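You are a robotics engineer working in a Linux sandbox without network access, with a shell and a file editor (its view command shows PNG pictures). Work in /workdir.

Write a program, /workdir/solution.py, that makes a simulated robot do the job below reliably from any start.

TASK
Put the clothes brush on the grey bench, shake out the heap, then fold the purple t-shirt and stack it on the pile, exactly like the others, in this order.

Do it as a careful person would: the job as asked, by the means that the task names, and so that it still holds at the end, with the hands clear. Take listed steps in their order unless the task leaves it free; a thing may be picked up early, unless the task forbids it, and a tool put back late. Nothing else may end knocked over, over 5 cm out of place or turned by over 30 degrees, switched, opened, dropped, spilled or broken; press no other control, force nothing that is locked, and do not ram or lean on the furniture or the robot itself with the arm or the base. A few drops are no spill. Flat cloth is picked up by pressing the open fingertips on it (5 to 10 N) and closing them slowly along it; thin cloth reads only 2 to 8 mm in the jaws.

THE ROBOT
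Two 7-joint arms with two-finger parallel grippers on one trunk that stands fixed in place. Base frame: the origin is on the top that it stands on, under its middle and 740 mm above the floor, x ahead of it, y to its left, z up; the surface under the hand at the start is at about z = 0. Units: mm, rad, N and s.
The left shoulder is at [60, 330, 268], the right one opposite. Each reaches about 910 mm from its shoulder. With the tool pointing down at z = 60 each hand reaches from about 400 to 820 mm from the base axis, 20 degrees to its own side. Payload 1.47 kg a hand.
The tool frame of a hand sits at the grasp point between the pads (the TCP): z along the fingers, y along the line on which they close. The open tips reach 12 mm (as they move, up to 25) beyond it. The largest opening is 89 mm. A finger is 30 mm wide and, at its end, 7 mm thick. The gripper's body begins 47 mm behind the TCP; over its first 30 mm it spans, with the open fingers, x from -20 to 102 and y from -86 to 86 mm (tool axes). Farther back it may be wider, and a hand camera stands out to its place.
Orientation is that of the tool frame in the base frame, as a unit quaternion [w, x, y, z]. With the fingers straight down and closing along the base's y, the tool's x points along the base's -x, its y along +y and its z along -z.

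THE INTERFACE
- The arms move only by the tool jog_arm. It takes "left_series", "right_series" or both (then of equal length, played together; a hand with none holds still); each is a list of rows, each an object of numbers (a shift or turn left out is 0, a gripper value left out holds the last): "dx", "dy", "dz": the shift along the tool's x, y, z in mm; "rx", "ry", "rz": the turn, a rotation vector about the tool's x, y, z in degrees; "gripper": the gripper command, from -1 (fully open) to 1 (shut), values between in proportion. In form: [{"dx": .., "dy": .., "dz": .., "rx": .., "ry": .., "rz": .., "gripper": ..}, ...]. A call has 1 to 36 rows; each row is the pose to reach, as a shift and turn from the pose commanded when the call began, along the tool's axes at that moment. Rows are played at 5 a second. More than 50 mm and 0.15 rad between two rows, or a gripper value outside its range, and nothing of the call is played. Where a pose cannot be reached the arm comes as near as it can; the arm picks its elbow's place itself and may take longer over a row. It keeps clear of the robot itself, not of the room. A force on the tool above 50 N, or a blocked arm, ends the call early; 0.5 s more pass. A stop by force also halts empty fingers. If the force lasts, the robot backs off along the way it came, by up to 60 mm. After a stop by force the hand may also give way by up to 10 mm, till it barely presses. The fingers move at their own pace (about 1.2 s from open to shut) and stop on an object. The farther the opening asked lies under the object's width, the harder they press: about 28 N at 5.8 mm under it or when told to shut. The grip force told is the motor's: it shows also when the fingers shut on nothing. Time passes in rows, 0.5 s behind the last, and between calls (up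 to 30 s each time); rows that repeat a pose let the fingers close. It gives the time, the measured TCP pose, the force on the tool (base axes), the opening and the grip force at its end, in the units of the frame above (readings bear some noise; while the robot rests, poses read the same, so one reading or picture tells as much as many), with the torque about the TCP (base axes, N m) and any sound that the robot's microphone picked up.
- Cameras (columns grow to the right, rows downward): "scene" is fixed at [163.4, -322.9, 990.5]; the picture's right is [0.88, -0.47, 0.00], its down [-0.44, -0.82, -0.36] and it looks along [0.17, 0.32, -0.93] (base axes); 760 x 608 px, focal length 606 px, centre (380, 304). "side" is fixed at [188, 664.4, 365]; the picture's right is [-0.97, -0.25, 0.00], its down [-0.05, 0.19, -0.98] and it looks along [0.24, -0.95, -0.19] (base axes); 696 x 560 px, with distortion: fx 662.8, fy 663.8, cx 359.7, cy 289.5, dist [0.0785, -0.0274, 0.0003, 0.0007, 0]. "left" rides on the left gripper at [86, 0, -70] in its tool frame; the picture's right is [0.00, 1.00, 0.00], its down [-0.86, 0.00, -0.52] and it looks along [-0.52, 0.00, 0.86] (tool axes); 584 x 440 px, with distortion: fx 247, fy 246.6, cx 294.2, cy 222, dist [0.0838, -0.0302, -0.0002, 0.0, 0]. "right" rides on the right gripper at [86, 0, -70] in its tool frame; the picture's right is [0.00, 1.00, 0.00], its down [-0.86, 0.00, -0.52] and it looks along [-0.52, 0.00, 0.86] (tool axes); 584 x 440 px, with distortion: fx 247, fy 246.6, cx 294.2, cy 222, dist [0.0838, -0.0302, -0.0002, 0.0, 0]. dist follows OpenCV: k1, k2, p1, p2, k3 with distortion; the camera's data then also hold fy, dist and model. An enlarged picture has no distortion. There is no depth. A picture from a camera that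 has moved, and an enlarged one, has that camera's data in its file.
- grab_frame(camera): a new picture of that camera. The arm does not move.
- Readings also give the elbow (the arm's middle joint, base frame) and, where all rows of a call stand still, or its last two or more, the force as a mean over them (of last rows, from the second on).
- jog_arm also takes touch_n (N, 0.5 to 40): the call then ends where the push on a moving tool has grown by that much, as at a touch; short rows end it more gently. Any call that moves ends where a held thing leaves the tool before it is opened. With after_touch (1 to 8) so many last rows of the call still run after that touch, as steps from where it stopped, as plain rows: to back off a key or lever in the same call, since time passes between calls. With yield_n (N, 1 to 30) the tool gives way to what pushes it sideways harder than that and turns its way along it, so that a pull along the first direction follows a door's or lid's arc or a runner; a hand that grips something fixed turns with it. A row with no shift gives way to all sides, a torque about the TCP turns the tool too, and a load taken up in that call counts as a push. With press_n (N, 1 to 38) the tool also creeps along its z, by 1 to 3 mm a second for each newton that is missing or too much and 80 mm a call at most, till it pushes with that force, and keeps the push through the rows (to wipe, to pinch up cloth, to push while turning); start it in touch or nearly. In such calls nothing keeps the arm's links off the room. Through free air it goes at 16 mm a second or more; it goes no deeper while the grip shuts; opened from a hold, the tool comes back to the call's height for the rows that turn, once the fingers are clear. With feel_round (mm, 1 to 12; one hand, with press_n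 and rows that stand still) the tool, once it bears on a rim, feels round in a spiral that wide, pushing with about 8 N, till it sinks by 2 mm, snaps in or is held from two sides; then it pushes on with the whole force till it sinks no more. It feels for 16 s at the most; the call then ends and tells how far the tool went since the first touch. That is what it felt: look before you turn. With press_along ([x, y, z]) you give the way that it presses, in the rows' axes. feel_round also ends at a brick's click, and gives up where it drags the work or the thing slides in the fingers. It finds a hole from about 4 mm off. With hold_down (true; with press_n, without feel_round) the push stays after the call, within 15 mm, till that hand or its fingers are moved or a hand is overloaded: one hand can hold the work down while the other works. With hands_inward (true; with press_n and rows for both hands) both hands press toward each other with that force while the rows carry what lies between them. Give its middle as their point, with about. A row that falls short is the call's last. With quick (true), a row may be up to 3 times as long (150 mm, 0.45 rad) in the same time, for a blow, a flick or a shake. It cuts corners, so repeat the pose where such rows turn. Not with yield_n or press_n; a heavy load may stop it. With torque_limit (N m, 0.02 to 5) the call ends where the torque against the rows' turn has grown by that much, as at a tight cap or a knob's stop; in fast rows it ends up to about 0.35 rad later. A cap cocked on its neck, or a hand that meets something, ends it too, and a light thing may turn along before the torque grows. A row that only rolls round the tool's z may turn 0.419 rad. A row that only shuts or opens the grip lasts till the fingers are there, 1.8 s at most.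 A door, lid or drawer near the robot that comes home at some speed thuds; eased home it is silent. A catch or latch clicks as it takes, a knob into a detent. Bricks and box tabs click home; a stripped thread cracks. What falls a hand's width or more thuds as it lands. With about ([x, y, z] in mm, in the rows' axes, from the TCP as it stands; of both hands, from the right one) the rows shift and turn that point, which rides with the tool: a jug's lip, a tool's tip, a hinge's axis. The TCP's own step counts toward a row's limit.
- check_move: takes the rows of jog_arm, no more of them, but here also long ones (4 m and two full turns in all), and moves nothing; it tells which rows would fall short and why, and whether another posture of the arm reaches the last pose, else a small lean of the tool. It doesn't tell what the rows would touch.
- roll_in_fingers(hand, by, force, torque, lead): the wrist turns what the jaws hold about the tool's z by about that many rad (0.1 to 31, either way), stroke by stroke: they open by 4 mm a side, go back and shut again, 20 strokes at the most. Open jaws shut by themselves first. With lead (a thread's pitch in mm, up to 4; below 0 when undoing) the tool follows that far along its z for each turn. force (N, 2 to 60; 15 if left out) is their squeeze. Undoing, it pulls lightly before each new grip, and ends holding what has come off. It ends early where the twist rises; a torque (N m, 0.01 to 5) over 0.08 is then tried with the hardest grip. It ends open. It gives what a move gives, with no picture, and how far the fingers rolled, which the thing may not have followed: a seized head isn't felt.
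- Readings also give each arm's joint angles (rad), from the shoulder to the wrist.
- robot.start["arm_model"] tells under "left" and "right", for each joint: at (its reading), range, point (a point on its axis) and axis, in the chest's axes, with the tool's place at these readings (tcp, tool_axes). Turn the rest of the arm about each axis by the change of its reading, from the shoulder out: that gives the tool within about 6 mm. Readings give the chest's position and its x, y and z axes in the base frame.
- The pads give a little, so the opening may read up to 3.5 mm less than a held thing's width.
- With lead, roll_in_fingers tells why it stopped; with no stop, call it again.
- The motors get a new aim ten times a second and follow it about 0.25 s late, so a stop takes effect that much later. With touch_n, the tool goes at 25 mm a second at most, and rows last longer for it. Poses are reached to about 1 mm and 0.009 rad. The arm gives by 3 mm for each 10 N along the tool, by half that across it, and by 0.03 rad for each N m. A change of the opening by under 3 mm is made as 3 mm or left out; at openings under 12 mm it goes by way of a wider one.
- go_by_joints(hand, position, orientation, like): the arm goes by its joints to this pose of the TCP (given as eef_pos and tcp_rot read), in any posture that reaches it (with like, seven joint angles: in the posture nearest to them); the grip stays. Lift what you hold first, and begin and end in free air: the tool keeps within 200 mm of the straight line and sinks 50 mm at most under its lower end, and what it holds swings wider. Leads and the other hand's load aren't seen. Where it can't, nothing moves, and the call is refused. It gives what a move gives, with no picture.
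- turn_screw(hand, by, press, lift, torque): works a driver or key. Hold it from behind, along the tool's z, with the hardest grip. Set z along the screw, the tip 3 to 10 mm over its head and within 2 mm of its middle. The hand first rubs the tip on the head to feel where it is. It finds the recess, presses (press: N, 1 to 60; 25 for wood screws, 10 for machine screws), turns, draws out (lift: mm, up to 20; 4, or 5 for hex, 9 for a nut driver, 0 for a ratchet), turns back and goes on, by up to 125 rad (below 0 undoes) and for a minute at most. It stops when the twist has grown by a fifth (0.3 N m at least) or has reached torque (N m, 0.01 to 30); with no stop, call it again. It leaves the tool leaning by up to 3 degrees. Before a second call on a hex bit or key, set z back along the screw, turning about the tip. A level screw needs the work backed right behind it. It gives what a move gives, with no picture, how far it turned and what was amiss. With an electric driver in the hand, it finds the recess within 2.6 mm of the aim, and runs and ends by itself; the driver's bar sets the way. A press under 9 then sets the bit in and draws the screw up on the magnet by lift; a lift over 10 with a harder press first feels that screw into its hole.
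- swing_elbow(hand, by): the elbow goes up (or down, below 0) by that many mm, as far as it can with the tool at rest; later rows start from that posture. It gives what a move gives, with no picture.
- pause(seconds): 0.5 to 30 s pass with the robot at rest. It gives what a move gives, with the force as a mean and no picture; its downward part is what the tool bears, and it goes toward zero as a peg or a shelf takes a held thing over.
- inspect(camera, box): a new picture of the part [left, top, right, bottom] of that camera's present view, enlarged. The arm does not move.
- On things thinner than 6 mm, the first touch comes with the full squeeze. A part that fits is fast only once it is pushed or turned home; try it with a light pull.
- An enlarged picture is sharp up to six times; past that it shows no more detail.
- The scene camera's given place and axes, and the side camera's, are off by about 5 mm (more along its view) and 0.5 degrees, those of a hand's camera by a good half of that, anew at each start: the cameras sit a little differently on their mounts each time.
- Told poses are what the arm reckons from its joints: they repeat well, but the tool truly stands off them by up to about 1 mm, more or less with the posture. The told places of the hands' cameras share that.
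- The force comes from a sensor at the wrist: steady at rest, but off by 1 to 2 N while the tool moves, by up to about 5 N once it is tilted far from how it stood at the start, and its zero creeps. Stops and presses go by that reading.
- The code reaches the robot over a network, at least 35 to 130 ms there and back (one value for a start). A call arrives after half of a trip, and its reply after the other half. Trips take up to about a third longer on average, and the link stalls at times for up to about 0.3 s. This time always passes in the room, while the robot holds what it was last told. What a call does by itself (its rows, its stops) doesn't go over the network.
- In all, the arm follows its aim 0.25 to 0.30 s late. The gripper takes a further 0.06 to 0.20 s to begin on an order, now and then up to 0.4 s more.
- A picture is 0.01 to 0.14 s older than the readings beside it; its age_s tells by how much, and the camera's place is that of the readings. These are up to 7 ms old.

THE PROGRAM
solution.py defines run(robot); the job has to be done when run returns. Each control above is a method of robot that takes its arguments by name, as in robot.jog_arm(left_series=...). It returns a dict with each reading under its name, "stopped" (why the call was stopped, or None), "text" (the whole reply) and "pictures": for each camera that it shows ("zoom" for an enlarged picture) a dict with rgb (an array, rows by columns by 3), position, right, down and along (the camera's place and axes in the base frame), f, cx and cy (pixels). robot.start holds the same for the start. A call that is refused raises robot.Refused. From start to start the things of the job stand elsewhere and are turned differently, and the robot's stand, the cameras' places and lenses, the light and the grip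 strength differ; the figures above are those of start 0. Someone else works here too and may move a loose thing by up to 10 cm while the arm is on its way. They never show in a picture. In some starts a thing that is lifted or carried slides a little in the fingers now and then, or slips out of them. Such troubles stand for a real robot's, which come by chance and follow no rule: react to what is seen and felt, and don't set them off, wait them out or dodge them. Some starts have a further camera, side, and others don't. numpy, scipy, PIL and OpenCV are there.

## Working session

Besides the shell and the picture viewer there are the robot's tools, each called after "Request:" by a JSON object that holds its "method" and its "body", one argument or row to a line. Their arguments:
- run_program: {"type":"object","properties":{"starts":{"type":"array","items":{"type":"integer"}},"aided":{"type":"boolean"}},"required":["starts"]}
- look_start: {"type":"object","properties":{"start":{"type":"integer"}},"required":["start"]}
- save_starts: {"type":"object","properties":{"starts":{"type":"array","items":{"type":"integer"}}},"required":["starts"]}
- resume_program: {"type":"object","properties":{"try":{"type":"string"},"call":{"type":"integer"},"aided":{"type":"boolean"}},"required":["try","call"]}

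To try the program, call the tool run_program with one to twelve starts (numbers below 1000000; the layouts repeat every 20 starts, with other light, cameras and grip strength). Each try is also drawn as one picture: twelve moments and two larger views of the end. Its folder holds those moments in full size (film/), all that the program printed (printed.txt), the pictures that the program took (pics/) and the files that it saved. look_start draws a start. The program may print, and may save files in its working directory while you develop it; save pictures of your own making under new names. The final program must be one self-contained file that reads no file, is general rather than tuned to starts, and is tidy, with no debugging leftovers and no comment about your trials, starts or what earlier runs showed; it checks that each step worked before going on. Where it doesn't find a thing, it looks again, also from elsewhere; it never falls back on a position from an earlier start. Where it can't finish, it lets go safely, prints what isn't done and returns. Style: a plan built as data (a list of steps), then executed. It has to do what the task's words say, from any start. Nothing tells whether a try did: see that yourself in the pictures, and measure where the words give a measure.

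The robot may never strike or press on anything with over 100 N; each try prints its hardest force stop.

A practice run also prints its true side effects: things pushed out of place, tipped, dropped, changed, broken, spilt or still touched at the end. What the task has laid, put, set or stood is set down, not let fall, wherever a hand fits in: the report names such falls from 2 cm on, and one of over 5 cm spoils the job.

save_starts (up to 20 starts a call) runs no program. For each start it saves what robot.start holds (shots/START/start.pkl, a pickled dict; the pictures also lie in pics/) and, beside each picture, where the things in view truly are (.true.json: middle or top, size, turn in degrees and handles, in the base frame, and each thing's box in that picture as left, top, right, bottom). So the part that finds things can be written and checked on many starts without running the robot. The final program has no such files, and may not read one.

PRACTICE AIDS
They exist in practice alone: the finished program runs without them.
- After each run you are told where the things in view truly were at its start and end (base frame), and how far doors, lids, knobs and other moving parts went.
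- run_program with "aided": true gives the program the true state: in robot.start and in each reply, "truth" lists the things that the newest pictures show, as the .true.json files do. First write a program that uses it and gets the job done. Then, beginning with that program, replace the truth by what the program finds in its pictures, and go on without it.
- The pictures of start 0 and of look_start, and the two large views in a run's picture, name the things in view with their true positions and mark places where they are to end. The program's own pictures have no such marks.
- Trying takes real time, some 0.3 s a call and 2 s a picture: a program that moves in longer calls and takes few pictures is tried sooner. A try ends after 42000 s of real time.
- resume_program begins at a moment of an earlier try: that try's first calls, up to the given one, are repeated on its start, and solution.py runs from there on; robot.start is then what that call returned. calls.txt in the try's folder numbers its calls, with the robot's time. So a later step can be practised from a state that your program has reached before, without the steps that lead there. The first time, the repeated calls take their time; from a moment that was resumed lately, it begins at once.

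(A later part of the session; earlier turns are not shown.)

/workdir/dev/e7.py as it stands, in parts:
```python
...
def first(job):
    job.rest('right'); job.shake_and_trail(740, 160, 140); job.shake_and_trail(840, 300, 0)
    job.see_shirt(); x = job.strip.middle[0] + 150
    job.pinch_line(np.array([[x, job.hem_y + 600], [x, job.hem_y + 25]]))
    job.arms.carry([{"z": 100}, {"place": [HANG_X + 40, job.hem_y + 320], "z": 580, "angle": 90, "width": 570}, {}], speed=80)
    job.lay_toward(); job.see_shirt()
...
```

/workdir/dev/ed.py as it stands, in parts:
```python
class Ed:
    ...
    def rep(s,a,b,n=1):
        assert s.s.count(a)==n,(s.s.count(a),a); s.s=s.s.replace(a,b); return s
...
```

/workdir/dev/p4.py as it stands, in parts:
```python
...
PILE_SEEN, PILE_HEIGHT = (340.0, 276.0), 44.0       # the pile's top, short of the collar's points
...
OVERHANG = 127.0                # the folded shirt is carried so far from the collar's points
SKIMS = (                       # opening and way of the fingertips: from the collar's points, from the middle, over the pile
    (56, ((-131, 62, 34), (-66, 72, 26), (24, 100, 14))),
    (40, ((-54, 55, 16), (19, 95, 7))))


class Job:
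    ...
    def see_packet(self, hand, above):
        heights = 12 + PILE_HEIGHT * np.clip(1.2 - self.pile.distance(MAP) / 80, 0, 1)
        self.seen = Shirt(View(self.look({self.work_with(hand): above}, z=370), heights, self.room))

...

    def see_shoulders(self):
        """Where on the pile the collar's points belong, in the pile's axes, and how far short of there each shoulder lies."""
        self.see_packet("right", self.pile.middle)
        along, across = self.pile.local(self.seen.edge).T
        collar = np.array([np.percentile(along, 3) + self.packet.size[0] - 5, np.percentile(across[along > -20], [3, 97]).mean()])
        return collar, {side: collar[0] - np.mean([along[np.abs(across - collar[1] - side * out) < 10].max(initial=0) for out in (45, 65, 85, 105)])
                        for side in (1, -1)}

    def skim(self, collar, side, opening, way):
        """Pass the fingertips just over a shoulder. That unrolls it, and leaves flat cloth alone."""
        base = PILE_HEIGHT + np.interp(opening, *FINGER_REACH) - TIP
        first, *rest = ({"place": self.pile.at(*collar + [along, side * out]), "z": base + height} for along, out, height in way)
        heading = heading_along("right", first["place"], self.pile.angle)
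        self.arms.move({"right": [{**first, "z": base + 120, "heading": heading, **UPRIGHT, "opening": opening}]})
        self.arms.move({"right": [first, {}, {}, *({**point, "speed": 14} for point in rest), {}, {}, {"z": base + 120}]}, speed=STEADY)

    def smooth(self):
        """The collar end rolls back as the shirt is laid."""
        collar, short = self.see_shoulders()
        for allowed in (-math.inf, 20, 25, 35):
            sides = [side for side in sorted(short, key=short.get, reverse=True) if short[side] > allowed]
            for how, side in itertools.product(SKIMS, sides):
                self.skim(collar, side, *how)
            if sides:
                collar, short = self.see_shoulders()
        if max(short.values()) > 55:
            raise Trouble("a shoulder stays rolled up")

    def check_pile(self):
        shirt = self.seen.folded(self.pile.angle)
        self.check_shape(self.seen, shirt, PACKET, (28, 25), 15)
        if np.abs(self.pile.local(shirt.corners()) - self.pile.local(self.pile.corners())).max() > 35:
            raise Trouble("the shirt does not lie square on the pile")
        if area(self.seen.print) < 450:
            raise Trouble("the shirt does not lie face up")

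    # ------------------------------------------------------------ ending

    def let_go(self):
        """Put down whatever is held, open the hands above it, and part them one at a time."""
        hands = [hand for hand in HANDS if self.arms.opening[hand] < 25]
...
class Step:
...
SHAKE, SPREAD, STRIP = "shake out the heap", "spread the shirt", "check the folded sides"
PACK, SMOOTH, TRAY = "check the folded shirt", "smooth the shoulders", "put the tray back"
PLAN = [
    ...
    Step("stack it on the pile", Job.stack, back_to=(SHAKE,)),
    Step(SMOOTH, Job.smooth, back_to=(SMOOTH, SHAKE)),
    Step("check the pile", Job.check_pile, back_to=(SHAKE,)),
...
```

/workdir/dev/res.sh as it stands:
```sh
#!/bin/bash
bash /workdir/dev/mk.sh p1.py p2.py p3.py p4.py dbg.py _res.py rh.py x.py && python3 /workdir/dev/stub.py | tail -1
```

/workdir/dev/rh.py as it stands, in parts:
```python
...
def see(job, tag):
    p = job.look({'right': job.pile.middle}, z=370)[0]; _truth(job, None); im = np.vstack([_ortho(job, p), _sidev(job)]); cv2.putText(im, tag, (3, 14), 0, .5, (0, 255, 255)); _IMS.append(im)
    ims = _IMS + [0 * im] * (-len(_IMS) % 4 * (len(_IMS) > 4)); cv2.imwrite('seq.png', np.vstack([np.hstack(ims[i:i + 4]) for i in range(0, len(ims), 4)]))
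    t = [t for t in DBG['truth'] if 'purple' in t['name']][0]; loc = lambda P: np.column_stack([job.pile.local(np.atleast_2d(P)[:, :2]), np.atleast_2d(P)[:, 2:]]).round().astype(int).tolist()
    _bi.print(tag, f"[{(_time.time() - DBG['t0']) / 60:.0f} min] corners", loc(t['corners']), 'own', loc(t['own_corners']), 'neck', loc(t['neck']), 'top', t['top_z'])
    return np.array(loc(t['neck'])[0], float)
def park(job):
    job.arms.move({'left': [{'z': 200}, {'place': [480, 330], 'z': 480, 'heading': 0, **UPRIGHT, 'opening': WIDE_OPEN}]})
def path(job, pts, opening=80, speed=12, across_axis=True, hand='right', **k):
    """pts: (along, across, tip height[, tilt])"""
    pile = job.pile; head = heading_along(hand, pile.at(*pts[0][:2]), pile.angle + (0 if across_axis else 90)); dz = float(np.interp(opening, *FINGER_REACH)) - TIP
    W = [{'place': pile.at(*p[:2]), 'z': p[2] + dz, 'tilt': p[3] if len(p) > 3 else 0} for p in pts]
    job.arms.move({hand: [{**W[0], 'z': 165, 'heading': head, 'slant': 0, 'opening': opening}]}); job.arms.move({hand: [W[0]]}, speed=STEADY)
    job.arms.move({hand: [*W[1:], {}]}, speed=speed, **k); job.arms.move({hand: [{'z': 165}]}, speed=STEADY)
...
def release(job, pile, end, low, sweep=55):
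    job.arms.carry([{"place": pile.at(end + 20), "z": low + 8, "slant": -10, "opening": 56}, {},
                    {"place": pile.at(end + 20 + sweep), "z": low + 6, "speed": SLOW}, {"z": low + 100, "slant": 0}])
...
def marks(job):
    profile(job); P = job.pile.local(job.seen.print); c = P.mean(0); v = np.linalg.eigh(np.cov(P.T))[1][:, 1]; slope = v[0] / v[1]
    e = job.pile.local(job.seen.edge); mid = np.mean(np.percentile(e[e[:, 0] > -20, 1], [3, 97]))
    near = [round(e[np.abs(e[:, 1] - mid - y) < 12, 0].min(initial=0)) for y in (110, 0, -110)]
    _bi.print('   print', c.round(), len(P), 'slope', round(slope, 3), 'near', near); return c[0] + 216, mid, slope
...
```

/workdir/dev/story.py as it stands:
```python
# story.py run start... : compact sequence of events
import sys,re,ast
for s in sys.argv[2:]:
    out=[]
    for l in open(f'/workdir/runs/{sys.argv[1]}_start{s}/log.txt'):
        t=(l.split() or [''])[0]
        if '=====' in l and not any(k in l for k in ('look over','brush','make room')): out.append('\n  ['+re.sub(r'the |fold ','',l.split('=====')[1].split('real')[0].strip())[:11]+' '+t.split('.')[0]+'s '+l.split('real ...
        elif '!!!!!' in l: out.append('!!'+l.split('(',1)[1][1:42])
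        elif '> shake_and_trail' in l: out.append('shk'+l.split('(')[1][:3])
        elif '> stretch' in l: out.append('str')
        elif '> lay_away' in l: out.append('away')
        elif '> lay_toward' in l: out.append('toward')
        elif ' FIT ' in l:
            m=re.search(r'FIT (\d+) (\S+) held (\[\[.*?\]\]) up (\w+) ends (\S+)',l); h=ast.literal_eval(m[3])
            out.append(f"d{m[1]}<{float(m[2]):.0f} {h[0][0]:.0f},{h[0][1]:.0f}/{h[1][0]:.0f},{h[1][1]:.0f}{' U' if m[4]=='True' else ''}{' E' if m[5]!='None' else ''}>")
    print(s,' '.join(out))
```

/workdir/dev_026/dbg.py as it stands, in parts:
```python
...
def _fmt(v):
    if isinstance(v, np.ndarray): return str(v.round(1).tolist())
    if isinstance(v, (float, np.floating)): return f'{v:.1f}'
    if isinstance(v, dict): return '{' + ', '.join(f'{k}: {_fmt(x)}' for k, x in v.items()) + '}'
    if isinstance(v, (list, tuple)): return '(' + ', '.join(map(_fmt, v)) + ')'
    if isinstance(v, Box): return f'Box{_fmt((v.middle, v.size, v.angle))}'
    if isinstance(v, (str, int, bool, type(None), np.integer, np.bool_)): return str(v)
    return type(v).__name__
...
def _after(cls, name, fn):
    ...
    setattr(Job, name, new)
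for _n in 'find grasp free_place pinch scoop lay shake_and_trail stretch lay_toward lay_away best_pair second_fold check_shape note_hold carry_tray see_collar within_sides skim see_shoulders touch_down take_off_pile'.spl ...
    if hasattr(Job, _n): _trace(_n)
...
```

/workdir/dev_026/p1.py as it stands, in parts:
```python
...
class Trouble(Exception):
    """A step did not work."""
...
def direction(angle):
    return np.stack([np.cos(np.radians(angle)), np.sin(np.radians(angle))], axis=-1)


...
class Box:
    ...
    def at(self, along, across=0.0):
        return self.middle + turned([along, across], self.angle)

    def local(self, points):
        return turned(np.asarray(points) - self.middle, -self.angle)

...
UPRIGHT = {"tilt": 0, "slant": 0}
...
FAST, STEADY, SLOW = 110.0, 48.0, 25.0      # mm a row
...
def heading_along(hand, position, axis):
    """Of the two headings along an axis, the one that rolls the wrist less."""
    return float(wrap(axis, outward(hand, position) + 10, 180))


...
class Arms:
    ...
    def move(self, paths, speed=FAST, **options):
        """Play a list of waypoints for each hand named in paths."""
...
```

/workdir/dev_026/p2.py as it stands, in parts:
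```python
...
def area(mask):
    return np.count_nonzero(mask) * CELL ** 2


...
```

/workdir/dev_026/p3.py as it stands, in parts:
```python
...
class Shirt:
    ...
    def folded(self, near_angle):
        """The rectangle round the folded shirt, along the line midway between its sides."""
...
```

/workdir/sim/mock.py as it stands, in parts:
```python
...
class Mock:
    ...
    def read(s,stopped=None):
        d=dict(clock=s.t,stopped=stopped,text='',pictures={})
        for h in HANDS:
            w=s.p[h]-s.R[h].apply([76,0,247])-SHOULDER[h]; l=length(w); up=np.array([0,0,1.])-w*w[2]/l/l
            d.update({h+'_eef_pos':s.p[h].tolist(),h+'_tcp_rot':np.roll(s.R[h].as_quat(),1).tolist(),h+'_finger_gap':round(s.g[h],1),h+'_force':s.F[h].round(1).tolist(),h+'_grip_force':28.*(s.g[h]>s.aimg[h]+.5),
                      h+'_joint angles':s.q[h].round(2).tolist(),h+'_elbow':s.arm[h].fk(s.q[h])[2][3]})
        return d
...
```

View /workdir/runs/028_start68/film.png

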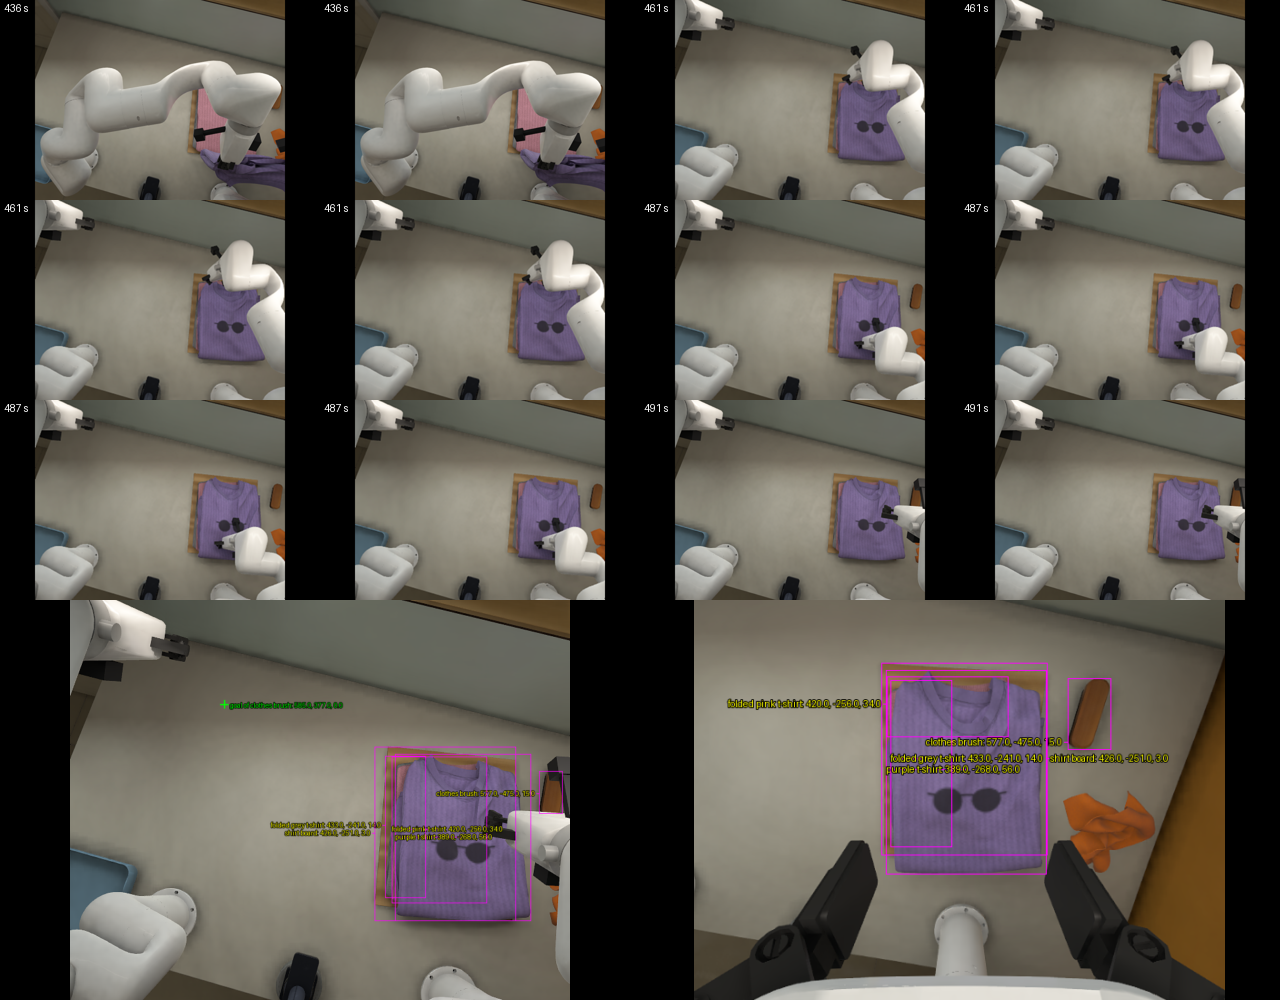

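```bash
cd /workdir/dev; cat ed.py; cat > /tmp/e.py <<'E'
from ed import Ed
with Ed('p4.py') as e:
    e.rep('''SKIMS = (                       # opening and way of the fingertips: from the collar's points, from the middle, over the pile
    (56, ((-131, 62, 34), (-66, 72, 26), (24, 100, 14))),
    (40, ((-54, 55, 16), (19, 95, 7))))
''','''PRINT_TO_SHOULDERS = 207.0
SKIM = ((-126, 62, 43), (-55, 76, 35), (-12, 94, 29))       # from the shoulders, from the middle line, over the pile
''')
    s=e.s if hasattr(e,'s') else None
E
PYTHONPATH=. python3 /tmp/e.py; python3 - <<'E'
s=open('/workdir/dev/p4.py').read()
a=s.index('    def see_shoulders(self):'); b=s.index('    def check_pile(self):')
s=s[:a]+'''    def see_shoulders(self):
        """In the pile's axes: the point between the shoulders if they lay flat, as the print tells, and how far each one reaches."""
        self.see_packet("right", self.pile.middle)
        along, across = self.pile.local(self.seen.edge).T
        printed = self.pile.local(self.seen.print)[:, 0]
        in_place = np.abs(printed + 50) < 75
        if area(in_place) < 1500:
            raise Trouble("the shirt does not lie face up on the pile")
        flat = np.array([np.median(printed[in_place]) + PRINT_TO_SHOULDERS, np.percentile(across[along > -20], [3, 97]).mean()])
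        return flat, {side: np.mean([along[np.abs(across - flat[1] - side * out) < 10].max(initial=0) for out in (45, 65, 85, 105)])
                      for side in (1, -1)}

    def hover(self, place, side, opening):
        """Bring the right hand over a place by a shoulder, with both fingertips equally far from the shoulder's edge."""
        heading = heading_along("right", place, self.pile.angle + 20 * side)
        self.arms.move({"right": [{"place": place, "z": PILE_HEIGHT + 110, "heading": heading, **UPRIGHT, "opening": opening}]})

    def skim(self, flat, side):
        """Pass the fingertips just over a shoulder. That unrolls it, and leaves flat cloth alone."""
        first, *rest = ({"place": self.pile.at(*flat + [along, side * out]), "z": PILE_HEIGHT + height} for along, out, height in SKIM)
        self.hover(first["place"], side, 56)
        self.arms.move({"right": [first, {}, *({**point, "speed": 14} for point in rest), {"z": PILE_HEIGHT + 110}]}, speed=STEADY)

    def draw(self, edge, side, by):
        """Press lightly on a shoulder near its edge and draw it along; the cloth takes back a part of the way."""
        start = self.pile.at(edge[0] - 30, edge[1] + 92 * side)
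        self.hover(start, side, 40)
        self.arms.move({"right": [{"z": PILE_HEIGHT + 18}]}, speed=STEADY)
        self.arms.move({"right": [*[{}] * 4, {"place": start + (by + 10) * direction(self.pile.angle + 8 * side)}, {}]}, speed=8, press_n=3)
        self.arms.move({"right": [{"z": PILE_HEIGHT + 110}]}, speed=STEADY)

    def unroll(self):
        """The collar end rolls back as the shirt is laid."""
        for _ in range(4):
            flat, reach = self.see_shoulders()
            side = min(reach, key=reach.get)
            if reach[side] > flat[0] - 27:
                return
            self.skim(flat, side)

    def smooth(self):
        """Draw the shoulders in turn, till they are even and the shirt is as long as those on the pile."""
        for tolerance in (7, 7, 9, 9, 12, 12):
            flat, reach = self.see_shoulders()
            near = np.percentile(self.pile.local(self.seen.edge)[:, 0], 3)
            goal = np.clip(max(reach.values()), 176 + np.clip(near + 180, -20, 14) / 2, 190)
            side = min(reach, key=reach.get)
            if reach[side] > goal - tolerance:
                return
            self.draw((reach[side], flat[1]), side, min(goal - reach[side], 45))
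        self.see_shoulders()

'''+s[b:]
s=s.replace('''    Step(SMOOTH, Job.smooth, back_to=(SMOOTH, SHAKE)),''','''    Step(UNROLL, Job.unroll, back_to=(UNROLL, SHAKE)),
    Step("smooth the shoulders", Job.smooth, back_to=(UNROLL, SHAKE)),''').replace('''PACK, SMOOTH, TRAY = "check the folded shirt", "smooth the shoulders"''','''PACK, UNROLL, TRAY = "check the folded shirt", "unroll the collar"''')
open('/workdir/dev/p4.py','w').write(s)
E
sed -i 's/ skim see_shoulders/ skim draw see_shoulders/' dbg.py
cat > x.py <<'E'

def experiment(job, pile, end, low):
    release(job, pile, end, low); park(job); job.work_with = lambda hand: hand
    for name in ('skim', 'draw'):
        _after(Job, name, lambda self, r, *a, name=name: (_bi.print(name, _fmt(a)), see(job, f'{name} {a[1]}'), marks(job)))
    job.unroll(); job.smooth(); see(job, 'end')
    try: job.check_pile(); _bi.print('check ok')
    except Trouble as t: _bi.print('check', t)
    b = job.seen.folded(pile.angle); _bi.print(pile.local(b.middle), b.size, b.angle - pile.angle)
E
cd ..; bash dev/res.sh 2>/dev/null
```

```text
class Ed:
    def __init__(s,f): s.f=f; s.s=open(f).read()
    def rep(s,a,b,n=1):
        assert s.s.count(a)==n,(s.s.count(a),a); s.s=s.s.replace(a,b); return s
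    def between(s,a,b,new):
        i=s.s.index(a); j=s.s.index(b,i); s.s=s.s[:i]+new+s.s[j:]; return s
    def __enter__(s): return s
    def __exit__(s,t,*a):
        if not t: open(s.f,'w').write(s.s)
```

Request:
{"method": "resume_program", "body": {
  "try": "017_start68",
  "call": 246,
  "aided": true
}}

```text
start 68: the program ran to its end; ended at 496 s after 47 calls; force stops 0; side effects: none; picture: runs/029_start68/film.png
truly, at the start (base frame, mm): clothes brush middle [381.0, -162.0, 59.0], turned 3.0 degrees; grey bench top [345.0, -3.0, 0.0], turned -90.0 degrees; purple t-shirt middle [336.0, 230.0, 44.0], its own corners (two of the hem, then the upper outer ends) [[243.0, 222.0, 3.0], [347.0, 248.0, 2.0], [256.0, 105.0, 12.0], [268.0, 289.0, 1.0]], the middle of its top edge [446.0, 198.0, 4.0], 12% lying open; laundry tray middle [259.0, 565.0, 25.0], turned 176.0 degrees; folded pink t-shirt middle [420.0, -256.0, 34.0], turned -80.0 degrees; folded grey t-shirt middle [433.0, -241.0, 14.0], turned -83.0 degrees; shirt board middle [426.0, -251.0, 3.0], turned -81.0 degrees
truly, at the end (base frame, mm): clothes brush middle [577.0, -475.0, 15.0], turned 0.0 degrees; grey bench top [345.0, -3.0, 0.0], turned -90.0 degrees; purple t-shirt middle [386.0, -267.0, 56.0], its own corners (two of the hem, then the upper outer ends) [[486.0, -180.0, 52.0], [525.0, -297.0, 58.0], [433.0, -208.0, 68.0], [441.0, -255.0, 49.0]], the middle of its top edge [567.0, -210.0, 46.0], 30% lying open; folded pink t-shirt middle [420.0, -256.0, 34.0], turned -80.0 degrees; folded grey t-shirt middle [433.0, -241.0, 14.0], turned -83.0 degrees; shirt board middle [426.0, -251.0, 3.0], turned -81.0 degrees
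skim ([150.8, -6.6], 1)
skim 1 [3 min] corners [[-199, 128, 50], [-186, -159, 57], [140, -131, 56], [130, 127, 53]] own [[80, 64, 52], [97, -58, 59], [18, 45, 67], [22, -3, 49]] neck [[143, 22, 46]] top 85.0
   mid -6 edges [[-196.0, 159.0], [-152.0, 137.0]] far [141, 146, 144, 143, 142, 143, 148, 153, 163, 159, 145, 143, 143]
   print [-56.  -4.] 650 slope -0.134 near [-197, -192, -190]
draw ((144.1, -5.9), 1, 24.8)
draw 1 [4 min] corners [[-199, 128, 50], [-186, -159, 57], [141, -132, 55], [138, 132, 53]] own [[80, 64, 52], [97, -58, 59], [18, 45, 67], [22, -3, 49]] neck [[145, 19, 46]] top 83.0
   mid -6 edges [[-195.0, 161.0], [-154.0, 137.0]] far [145, 155, 158, 151, 145, 145, 148, 156, 163, 158, 146, 144, 145]
   print [-56.  -4.] 660 slope -0.126 near [-197, -192, -190]
draw ((150.3, -5.7), -1, 18.6)
draw -1 [5 min] corners [[-199, 128, 51], [-185, -159, 58], [145, -132, 45], [138, 132, 53]] own [[80, 64, 52], [97, -58, 59], [18, 45, 67], [22, -3, 49]] neck [[146, 20, 46]] top 80.0
   mid -6 edges [[-196.0, 165.0], [-154.0, 136.0]] far [146, 156, 159, 148, 145, 146, 151, 160, 169, 161, 157, 153, 149]
   print [-51.  -7.] 671 slope -0.147 near [-197, -193, -189]
draw ((152.5, -6.2), 1, 16.3)
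draw 1 [7 min] corners [[-195, 128, 45], [-182, -157, 66], [145, -134, 45], [148, 135, 48]] own [[81, 63, 52], [98, -59, 58], [24, 46, 68], [23, -2, 49]] neck [[155, 19, 46]] top 83.0
   mid -6 edges [[-194.0, 171.0], [-153.0, 137.0]] far [157, 165, 169, 161, 155, 155, 158, 164, 175, 172, 161, 154, 150]
   print [-45.  -3.] 682 slope -0.081 near [-195, -190, -188]
end [7 min] corners [[-195, 128, 45], [-182, -157, 66], [145, -134, 45], [148, 135, 48]] own [[81, 63, 52], [98, -59, 58], [24, 46, 68], [23, -2, 49]] neck [[155, 19, 46]] top 83.0
check ok
[-10.47611374  -6.71806066] (np.float64(363.35634697509164), np.float64(287.03673487758704)) 2.1420266475277483
```

View /workdir/runs/029_start68/seq.png

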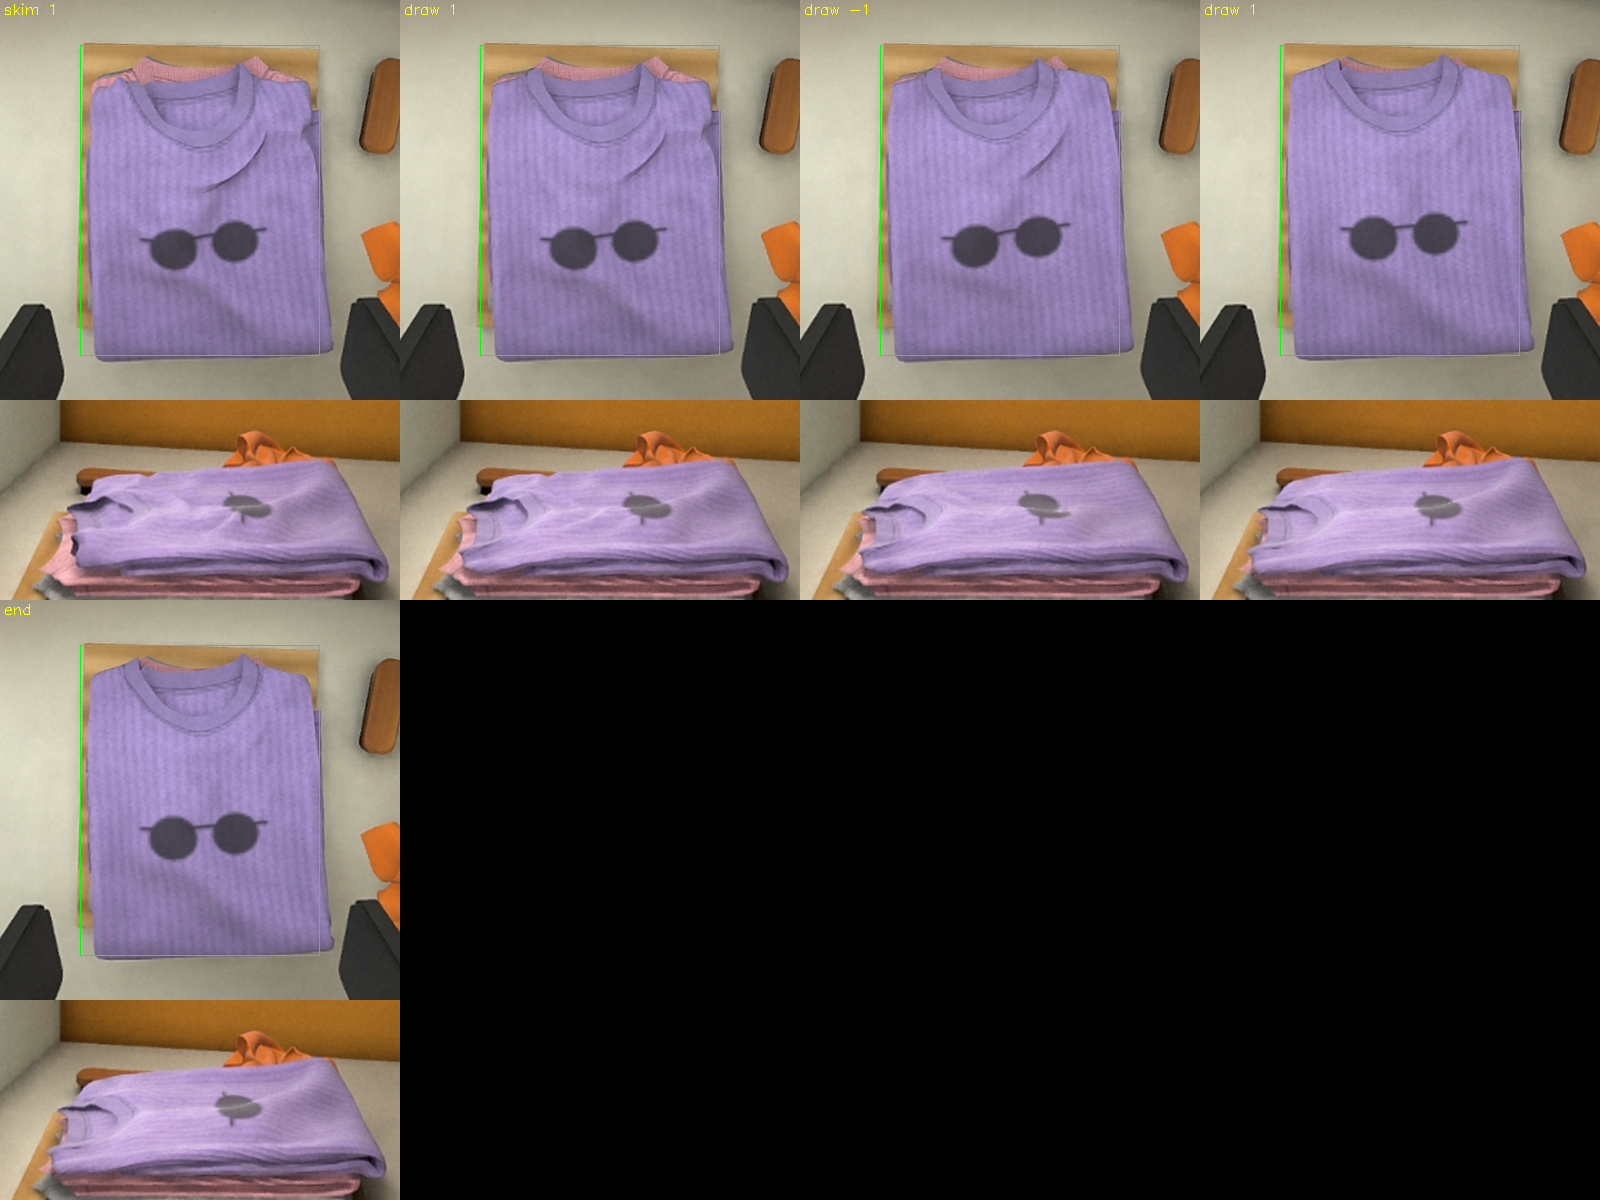

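```bash
cd /workdir; grep "press_n" runs/029_start68/log.txt runs/028_start68/log.txt | sed -e 's/ e\[.*//' | cut -c1-150; sed -i 's/\[{"z": PILE_HEIGHT + 18}\]}, speed=STEADY)/[{"z": PILE_HEIGHT + 15}]}, speed=STEADY)/' dev/p4.py
cat > dev/x.py <<'E'

def experiment(job, pile, end, low):
    release(job, pile, end, low); park(job); job.work_with = lambda hand: hand; m = -7
    for side in (-1, 1):
        path(job, [(25, m + 62 * side, 88), (100, m + 72 * side, 84), (190, m + 100 * side, 80)], opening=56, speed=14)
    see(job, 'as 027')
    for name in ('skim', 'draw'):
        _after(Job, name, lambda self, r, *a, name=name: (_bi.print(name, _fmt(a)), see(job, f'{name} {a[1]}'), marks(job)))
    job.unroll(); job.smooth()
    try: job.check_pile(); _bi.print('check ok')
    except Trouble as t: _bi.print('check', t)
    b = job.seen.folded(pile.angle); _bi.print(pile.local(b.middle), b.size, b.angle - pile.angle)
E
bash dev/res.sh 2>/dev/null
```

```text
runs/029_start68/log.txt: 464.1   jog 10 {press_n: 3}  | r [547, -142, 49, 30, 0] gap 40.0 g0.8 F[-1.5, -0.1, 2.9]
runs/029_start68/log.txt: 475.9   jog 9 {press_n: 3}  | r [583, -330, 51, -10, 0] gap 40.0 g0.0 F[-0.1, 1.0, 0.1]
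runs/029_start68/log.txt: 487.4   jog 9 {press_n: 3}  | r [548, -142, 50, 31, 0] gap 40.3 g0.8 F[-2.9, -0.6, 4.3]
runs/028_start68/log.txt: 468.4   jog 10 {press_n: 3}  | r [551, -142, 52, 31, 0] gap 40.0 g0.4 F[-2.2, -0.2, 2.0]
runs/028_start68/log.txt: 479.1   jog 10 {press_n: 3}  | r [586, -329, 51, -10, 0] gap 40.3 g0.6 F[-1.8, -0.2, 1.9]
runs/028_start68/log.txt: 487.2   jog 9 {press_n: 3}  | r [282, -289, 48, 10, -6] gap 80.0 g0.8 F[1.7, 1.1, 0.3]
as 027 [0 min] corners [[181, 142], [181, -142], [-181, -142], [-181, 142]] own [[181, 142, 50], [181, -142, 50], [-181, -142, 50], [-181, 142, 50]] neck [[24, 0, 70]] top 100
```

Request:
{"method": "resume_program", "body": {
  "try": "017_start68",
  "call": 246,
  "aided": true
}}

```text
start 68: the program ran to its end; ended at 498 s after 47 calls; force stops 0; side effects: none; picture: runs/030_start68/film.png
truly, at the start (base frame, mm): clothes brush middle [381.0, -162.0, 59.0], turned 3.0 degrees; grey bench top [345.0, -3.0, 0.0], turned -90.0 degrees; purple t-shirt middle [336.0, 230.0, 44.0], its own corners (two of the hem, then the upper outer ends) [[243.0, 222.0, 3.0], [347.0, 248.0, 2.0], [256.0, 105.0, 12.0], [268.0, 289.0, 1.0]], the middle of its top edge [446.0, 198.0, 4.0], 12% lying open; laundry tray middle [259.0, 565.0, 25.0], turned 176.0 degrees; folded pink t-shirt middle [420.0, -256.0, 34.0], turned -80.0 degrees; folded grey t-shirt middle [433.0, -241.0, 14.0], turned -83.0 degrees; shirt board middle [426.0, -251.0, 3.0], turned -81.0 degrees
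truly, at the end (base frame, mm): clothes brush middle [577.0, -475.0, 15.0], turned 0.0 degrees; grey bench top [345.0, -3.0, 0.0], turned -90.0 degrees; purple t-shirt middle [386.0, -268.0, 56.0], its own corners (two of the hem, then the upper outer ends) [[487.0, -180.0, 52.0], [525.0, -297.0, 58.0], [431.0, -211.0, 68.0], [440.0, -256.0, 49.0]], the middle of its top edge [559.0, -215.0, 48.0], 29% lying open; folded pink t-shirt middle [420.0, -256.0, 34.0], turned -80.0 degrees; folded grey t-shirt middle [433.0, -241.0, 14.0], turned -83.0 degrees; shirt board middle [426.0, -251.0, 3.0], turned -81.0 degrees
as 027 [4 min] corners [[-199, 128, 50], [-186, -159, 57], [141, -130, 55], [119, 121, 62]] own [[79, 63, 53], [97, -58, 59], [18, 45, 67], [22, -3, 49]] neck [[143, 18, 47]] top 84.0
draw ((142.6, -6.1), 1, 26.5)
draw 1 [6 min] corners [[-198, 127, 53], [-185, -159, 59], [141, -133, 51], [141, 117, 51]] own [[81, 62, 53], [97, -58, 59], [20, 44, 67], [22, -3, 49]] neck [[147, 14, 48]] top 82.0
   mid -6 edges [[-195.0, 165.0], [-152.0, 137.0]] far [145, 148, 160, 165, 149, 148, 150, 157, 168, 164, 154, 146, 145]
   print [-51.  -3.] 662 slope -0.074 near [-196, -192, -189]
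draw ((156.2, -5.7), 1, 12.9)
draw 1 [8 min] corners [[-195, 127, 46], [-183, -158, 61], [140, -136, 45], [149, 103, 59]] own [[82, 63, 53], [97, -58, 59], [21, 43, 68], [22, -3, 49]] neck [[147, 16, 48]] top 81.0
   mid -6 edges [[-193.0, 167.0], [-151.0, 137.0]] far [146, 156, 165, 167, 150, 148, 150, 156, 167, 169, 154, 152, 143]
   print [-44.  -9.] 637 slope -0.002 near [-194, -190, -188]
draw ((159.2, -5.7), -1, 10.6)
draw -1 [10 min] corners [[-195, 127, 46], [-183, -159, 61], [144, -134, 45], [149, 103, 59]] own [[82, 63, 52], [98, -59, 58], [21, 43, 68], [22, -3, 49]] neck [[147, 16, 48]] top 80.0
   mid -5 edges [[-193.0, 171.0], [-153.0, 138.0]] far [148, 156, 164, 167, 148, 148, 150, 160, 174, 169, 162, 160, 151]
   print [-41. -10.] 648 slope -0.048 near [-194, -191, -188]
check ok
[-10.09419511  -6.56688869] (np.float64(362.8126280872832), np.float64(287.3549149949671)) 1.2355351652029292
```

View /workdir/runs/030_start68/seq.png

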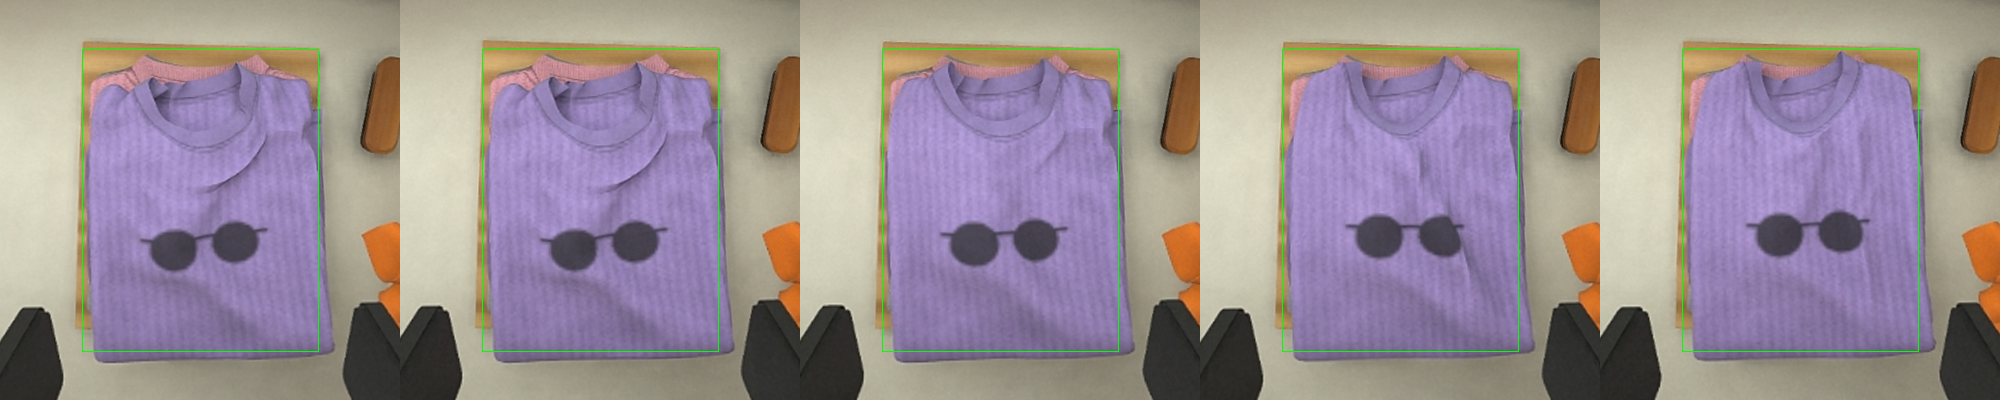

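```bash
cd /workdir; grep -A5 "> draw" runs/030_start68/log.txt | sed -e 's/ e\[.*//' | cut -c1-150; cat dev/_res.py | cut -c1-200 | head -3; python3 dev/story.py 026 82 84 87 89 92 95 96 | cut -c1-260
```

```text
 465.5 > draw ((142.6, -6.1), 1, 26.5) 
 467.5   jog 4 {quick: True}  | r [514, -153, 155, 30, 0] gap 40.0 g0.2 F[0.1, 0.7, -0.8]
 468.7   jog 3 {}  | r [514, -152, 59, 30, 0] gap 40.0 g0.2 F[-0.1, 0.6, -0.5]
 471.4   jog 10 {press_n: 3}  | r [548, -141, 50, 30, 0] gap 40.0 g0.3 F[-1.1, -0.1, 1.8]
 472.5   jog 3 {}  | r [547, -141, 153, 30, 0] gap 40.0 g0.0 F[0.1, 0.3, -0.8]
 474.3   jog 5 {quick: True}  | r [392, -262, 370, 11, 22] gap 88.8 g0.0 F[-0.6, -0.6, -0.6]
--
 476.3 > draw ((156.2, -5.7), 1, 12.9) 
 478.2   jog 4 {quick: True}  | r [525, -148, 152, 31, 0] gap 39.7 g0.1 F[-0.1, 0.4, -1.2]
 479.3   jog 2 {}  | r [526, -148, 60, 31, 0] gap 39.7 g0.1 F[0.0, 0.6, -0.7]
 481.6   jog 8 {press_n: 3}  | r [548, -143, 50, 31, 0] gap 40.0 g0.3 F[-1.7, 0.0, 1.5]
 482.8   jog 3 {}  | r [548, -143, 153, 31, 0] gap 39.7 g0.0 F[-0.2, 0.0, -1.0]
 484.4   jog 5 {quick: True}  | r [393, -262, 371, 12, 22] gap 88.8 g0.0 F[-0.7, 0.2, -0.1]
--
 486.4 > draw ((159.2, -5.7), -1, 10.6) 
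 489.0   jog 4 {quick: True}  | r [564, -330, 156, -10, 0] gap 39.7 g0.0 F[-0.3, 0.6, -1.0]
 491.0   jog 3 {}  | r [564, -330, 58, -10, 0] gap 39.7 g0.0 F[-0.2, 0.7, -0.6]
 493.2   jog 8 {press_n: 3}  | r [583, -329, 51, -10, 0] gap 40.0 g0.1 F[-1.4, 0.4, 1.3]
 494.4   jog 3 {}  | r [582, -329, 153, -10, 0] gap 39.7 g0.0 F[0.2, 0.5, -1.0]
 496.0   jog 5 {quick: True}  | r [394, -264, 371, 12, 22] gap 88.8 g0.1 F[-0.5, 0.0, -0.3]

_ROOM = Room(-40.0, 740.0, -700.0, 680.0)
_PILE = Box(np.array([417.8, -257.2]), PACKET, 10.5)
82 
  [shake out h 84s 2m] shk740 shk840 str away 
  [spread shir 221s 51m] d10<915 647,188/64,-248> !!no corners of the shirt can be made out t 
  [shake out h 244s 51m] shk840 str away 
  [spread shir 307s 71m] d13<740 112,-302/634,237> str toward d15<337 61,-164/604,-192> str away d19<495 60,134/679,-241> str toward d22<792 53,-164/618,-229 E> 
  [first side 448s 111m] str toward d25<1052 10,-128/649,-145 U E> str toward d28<994 33,-135/644,-153 E> 
  [second side 527s 132m] 
  [check folde 546s 137m] 
  [take hem 551s 137m] 
  [hem over 586s 145m] 
  [check folde 598s 152m] 
  [take folded 605s 152m] 
  [stack it on 625s 156m] 
  [smooth shou 647s 169m] 
  [check pile 684s 176m] 
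  [put tray ba 684s 176m] 
  [clear hands 732s 177m]
84 
  [shake out h 80s 2m] shk740 shk840 str away 
  [spread shir 224s 52m] d9<501 630,190/61,-120> !!no corners of the shirt can be made out t 
  [shake out h 249s 53m] shk840 str away 
  [spread shir 310s 74m] d14<-214 60,-166/690,35> str toward d18<570 215,256/266,-306> str away d22<327 89,-217/627,278> str away d26<748 59,-220/631,246> str toward d30<884 55,-161/644,-232 U> str toward !!the shirt does not come to lie flat') 
 
  [shake out h 575s 152m] shk840 shk840 str away 
  [spread shir 715s 200m] d41<892 672,187/159,-358 U> !!no corners of the shirt can be made out t 
  [shake out h 740s 200m] shk840
87 !!the fingers did not close on the thing')  
  [shake out h 109s 2m] shk740 shk840 str away 
  [spread shir 257s 52m] d9<777 171,328/658,-218> str toward d13<545 127,-215/669,-188 U E> 
  [first side 338s 66m] str toward d16<922 34,-167/644,-147 E> str toward d19<821 41,-128/650,-159 U E> str toward d22<976 27,-160/641,-151 E> str toward d25<804 36,-115/643,-152 U E> !!the first side does not fold') 
 
  [spread shir 529s 120m] d28<787 36,-111/642,-153 U E> 
  [first side 537s 120m] str toward d31<687 14,-70/627,-162 E> str toward d34<902 14,-29/640,-152 E> str toward d37<735 16,-86/628,-134 E> 
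  [second side 649s 148m] 
  [check folde 669s 154m] !!the folded shirt measures 671 by 310 mm') 
  [shake out h 689s 154m] shk840 str away 
  [spread shir 779s 182m] d47<64 674,-103/23,131 U> !!no corners of the shirt can be made out t 
  [shake out h 814s 183m] shk840 str away
89 
  [shake out h 77s 2m] shk740 shk840 str away 
  [spread shir 218s 51m] d9<-396 683,152/28,-39> !!no corners of the shirt can be made out t 
  [shake out h 244s 52m] shk740 shk840 str away 
  [spread shir 380s 81m] d19<491 652,160/80,-312> !!no corners of the shirt can be made out t 
  [shake out h 404s 82m] shk840 str away 
  [spread shir 463s 108m] d24<517 105,-263/650,258> str toward d28<601 86,-167/673,-181 E> 
  [first side 525s 121m] str toward d31<834 42,-85/646,-136 E> str toward d34<872 9,-96/640,-143 E> 
  [second side 600s 140m] 
  [check folde 617s 145m] !!the folded shirt measures 676 by 326 mm') 
  [shake out h 637s 145m] shk840 str away 
  [spread shir 730s 169m] d44<488 -34,28/656,125> !!no corners of the shirt can be made out t 
  [shake out h 755s 169m] shk840 str away 
  [spread shir 819s 193m] d49<552 27,-180/645,220> str toward d53<746 31,-105/631,-185 E> 
  [first side 880s 210m]
92 
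  [shake out h 88s 2m] shk740 shk840 str away 
  [spread shir 218s 47m] d9<655 184,333/671,-264> !!no corners of the shirt can be made out t 
  [shake out h 246s 47m] shk840 str away 
  [spread shir 309s 68m] d12<862 208,-338/662,225> str toward d14<695 99,-185/661,-180 U E> 
  [first side 358s 83m] str toward d16<819 32,-148/647,-132 E> 
  [second side 402s 98m] 
  [check folde 423s 106m] 
  [take hem 425s 106m] 
  [hem over 473s 117m] 
  [check folde 485s 122m] 
  [take folded 494s 123m] 
  [stack it on 519s 127m] 
  [smooth shou 540s 138m] 
  [check pile 657s 154m] !!the shirt does not lie square on the pile 
  [shake out h 661s 155m] shk740 shk840 str away 
  [spread shir 794s 207m] d35<271 186,-258/248,282> str !!what was held slipped out of the fingers'
95 
  [shake out h 104s 2m] shk740 shk840 str !!what was held slipped out of the fingers' 
  [shake out h 242s 50m] shk740 shk840 str away 
  [spread shir 383s 92m] d12<526 588,137/128,-355 U> !!no corners of the shirt can be made out t 
  [shake out h 398s 92m] shk840 str away 
  [spread shir 453s 113m] d17<856 207,-326/239,333> str away d21<786 86,290/634,-197> str toward d24<278 118,-150/682,-199 U> str toward d28<646 65,-184/636,-187 U E> 
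  [first side 616s 153m] str toward d31<944 52,-125/643,-131 E> 
  [second side 653s 163m] 
  [check folde 670s 168m] !!the folded shirt measures 676 by 309 mm') 
  [shake out h 684s 169m] shk840 str away 
  [spread shir 766s 193m] d41<847 -4,77/654,-42> str toward
96 
  [shake out h 77s 2m] shk740 shk840 shk840 str away 
  [spread shir 252s 64m] d13<746 110,-267/623,271> str toward !!no corners of the shirt can be made out t 
  [shake out h 322s 77m] shk840 str away 
  [spread shir 405s 105m] d25<487 34,-179/649,174 U> str toward d29<886 80,-183/646,-168 U E> 
  [first side 459s 117m] str toward d33<1084 40,-133/656,-137 E> 
  [second side 500s 127m] 
  [check folde 520s 131m] 
  [take hem 524s 132m] 
  [hem over 551s 139m] 
  [check folde 567s 147m] 
  [take folded 575s 147m] 
  [stack it on 598s 153m] 
  [smooth shou 616s 165m] 
  [check pile 671s 175m] 
  [put tray ba 671s 175m] 
  [clear hands 703s 175m]
```

```bash
cd /workdir; sed -i 's/direction(self.pile.angle + 8 \* side)/direction(self.pile.angle + 14 * side)/' dev/p4.py; cat dev/dt.py; cat dev/strips.py; python3 dev/dt.py 026 4 87:d13 87:d16 87:d19 87:d22 87:d25 87:d31 87:d34 87:d37 89:d28 89:d31 89:d34 89:d35 95:d28 95:d31 95:d32 87:d38
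```

```text
# dt.py run cols start:dN ... : ortho pictures with the true corners
import sys,re,ast,cv2,numpy as np
sys.path.insert(0,'/workdir/dev'); import geo
ims=[]
for a in sys.argv[3:]:
    s,n=a.split(':'); d=f'/workdir/runs/{sys.argv[1]}_start{s}'; im=cv2.imread(f'{d}/d{int(n):02d}.png'); cx,cy=geo.truth(int(s)%20)['grey bench']['top'][:2]; tr=None
    for l in open(d+'/log.txt'):
        if 'TRUE {' in l: tr=l
        if f' FIT {n} ' in l: break
    k=1.3; im=cv2.resize(im,None,fx=k,fy=k,interpolation=cv2.INTER_CUBIC)[:340,:580].copy()
    if tr:
        P=ast.literal_eval(re.search(r'own_corners: (\[\[.*?\]\])',tr)[1])+[ast.literal_eval(re.search(r'neck: (\[.*?\])',tr)[1])]
        for p,t in zip(P,'HhSsN'): cv2.putText(im,t,(int((cy+730-p[1])/2.5*k)-4,int((cx+410-p[0])/2.5*k)+5),0,.55,(0,0,255),2)
    cv2.putText(im,a,(3,330),0,.6,(0,255,255),2); ims.append(im)
c=int(sys.argv[2]); ims+=[0*ims[0]]*(-len(ims)%c); cv2.imwrite('/tmp/m.png',np.vstack([np.hstack(ims[i:i+c]) for i in range(0,len(ims),c)]))
# strips.py run starts: before and after the second fold
import sys,re,ast,cv2,numpy as np,glob
sys.path.insert(0,'/workdir/dev'); import geo
ims=[]
for s in sys.argv[2:]:
    d=f'/workdir/runs/{sys.argv[1]}_start{s}'; cx,cy=geo.truth(int(s)%20)['grey bench']['top'][:2]; tr=None; L=open(d+'/log.txt').read().split('\n'); step=''
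    def pic(n,tr,marks,txt):
        im=cv2.imread(f'{d}/d{n:02d}.png'); k=1.3; im=cv2.resize(im,None,fx=k,fy=k,interpolation=cv2.INTER_CUBIC); px=lambda p:(int((cy+730-p[1])/2.5*k),int((cx+410-p[0])/2.5*k))
        if tr:
            P=ast.literal_eval(re.search(r'own_corners: (\[\[.*?\]\])',tr)[1])+[ast.literal_eval(re.search(r'neck: (\[.*?\])',tr)[1])]
            for p,t in zip(P,'HhSsN'): cv2.putText(im,t,tuple(np.add(px(p),[-4,5]).tolist()),0,.45,(0,0,255),1)
        for m in marks: cv2.circle(im,px(m),4,(0,255,0),-1)
        im=im[:290,:440].copy(); cv2.putText(im,txt,(3,284),0,.5,(0,255,255),2); return im
    for l in L:
        if '=====' in l: step=l
        if 'TRUE {' in l: tr=l
        if ' FIT ' in l: n=int(l.split()[2]); tr0=tr
        if '> pinch' in l and 'second' in step: marks=[ast.literal_eval(x) for x in re.findall(r'\[.*?\]',l)]
        if 'press_n' in l and 'second' in step: gaps=re.findall(r'gap (\S+)',l)
        if '> check_shape' in l and 'sides' in step and '(70, 45)' not in l:
            ims+=[pic(n,tr0,marks,f'{s} {gaps}'),pic(n+1,tr,[],re.search(r'\], (\(.*?\))',l)[1])]
ims+=[0*ims[0]]*(-len(ims)%4); cv2.imwrite('/tmp/m.png',np.vstack([np.hstack(ims[i:i+4]) for i in range(0,len(ims),4)]))Traceback (most recent call last):
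  File "/workdir/dev/dt.py", line 6, in <module>
    s,n=a.split(':'); d=f'/workdir/runs/{sys.argv[1]}_start{s}'; im=cv2.imread(f'{d}/d{int(n):02d}.png'); cx,cy=geo.truth(int(s)%20)['grey bench']['top'][:2]; tr=None
                                                                                       ~~~^^^
ValueError: invalid literal for int() with base 10: 'd13'
```

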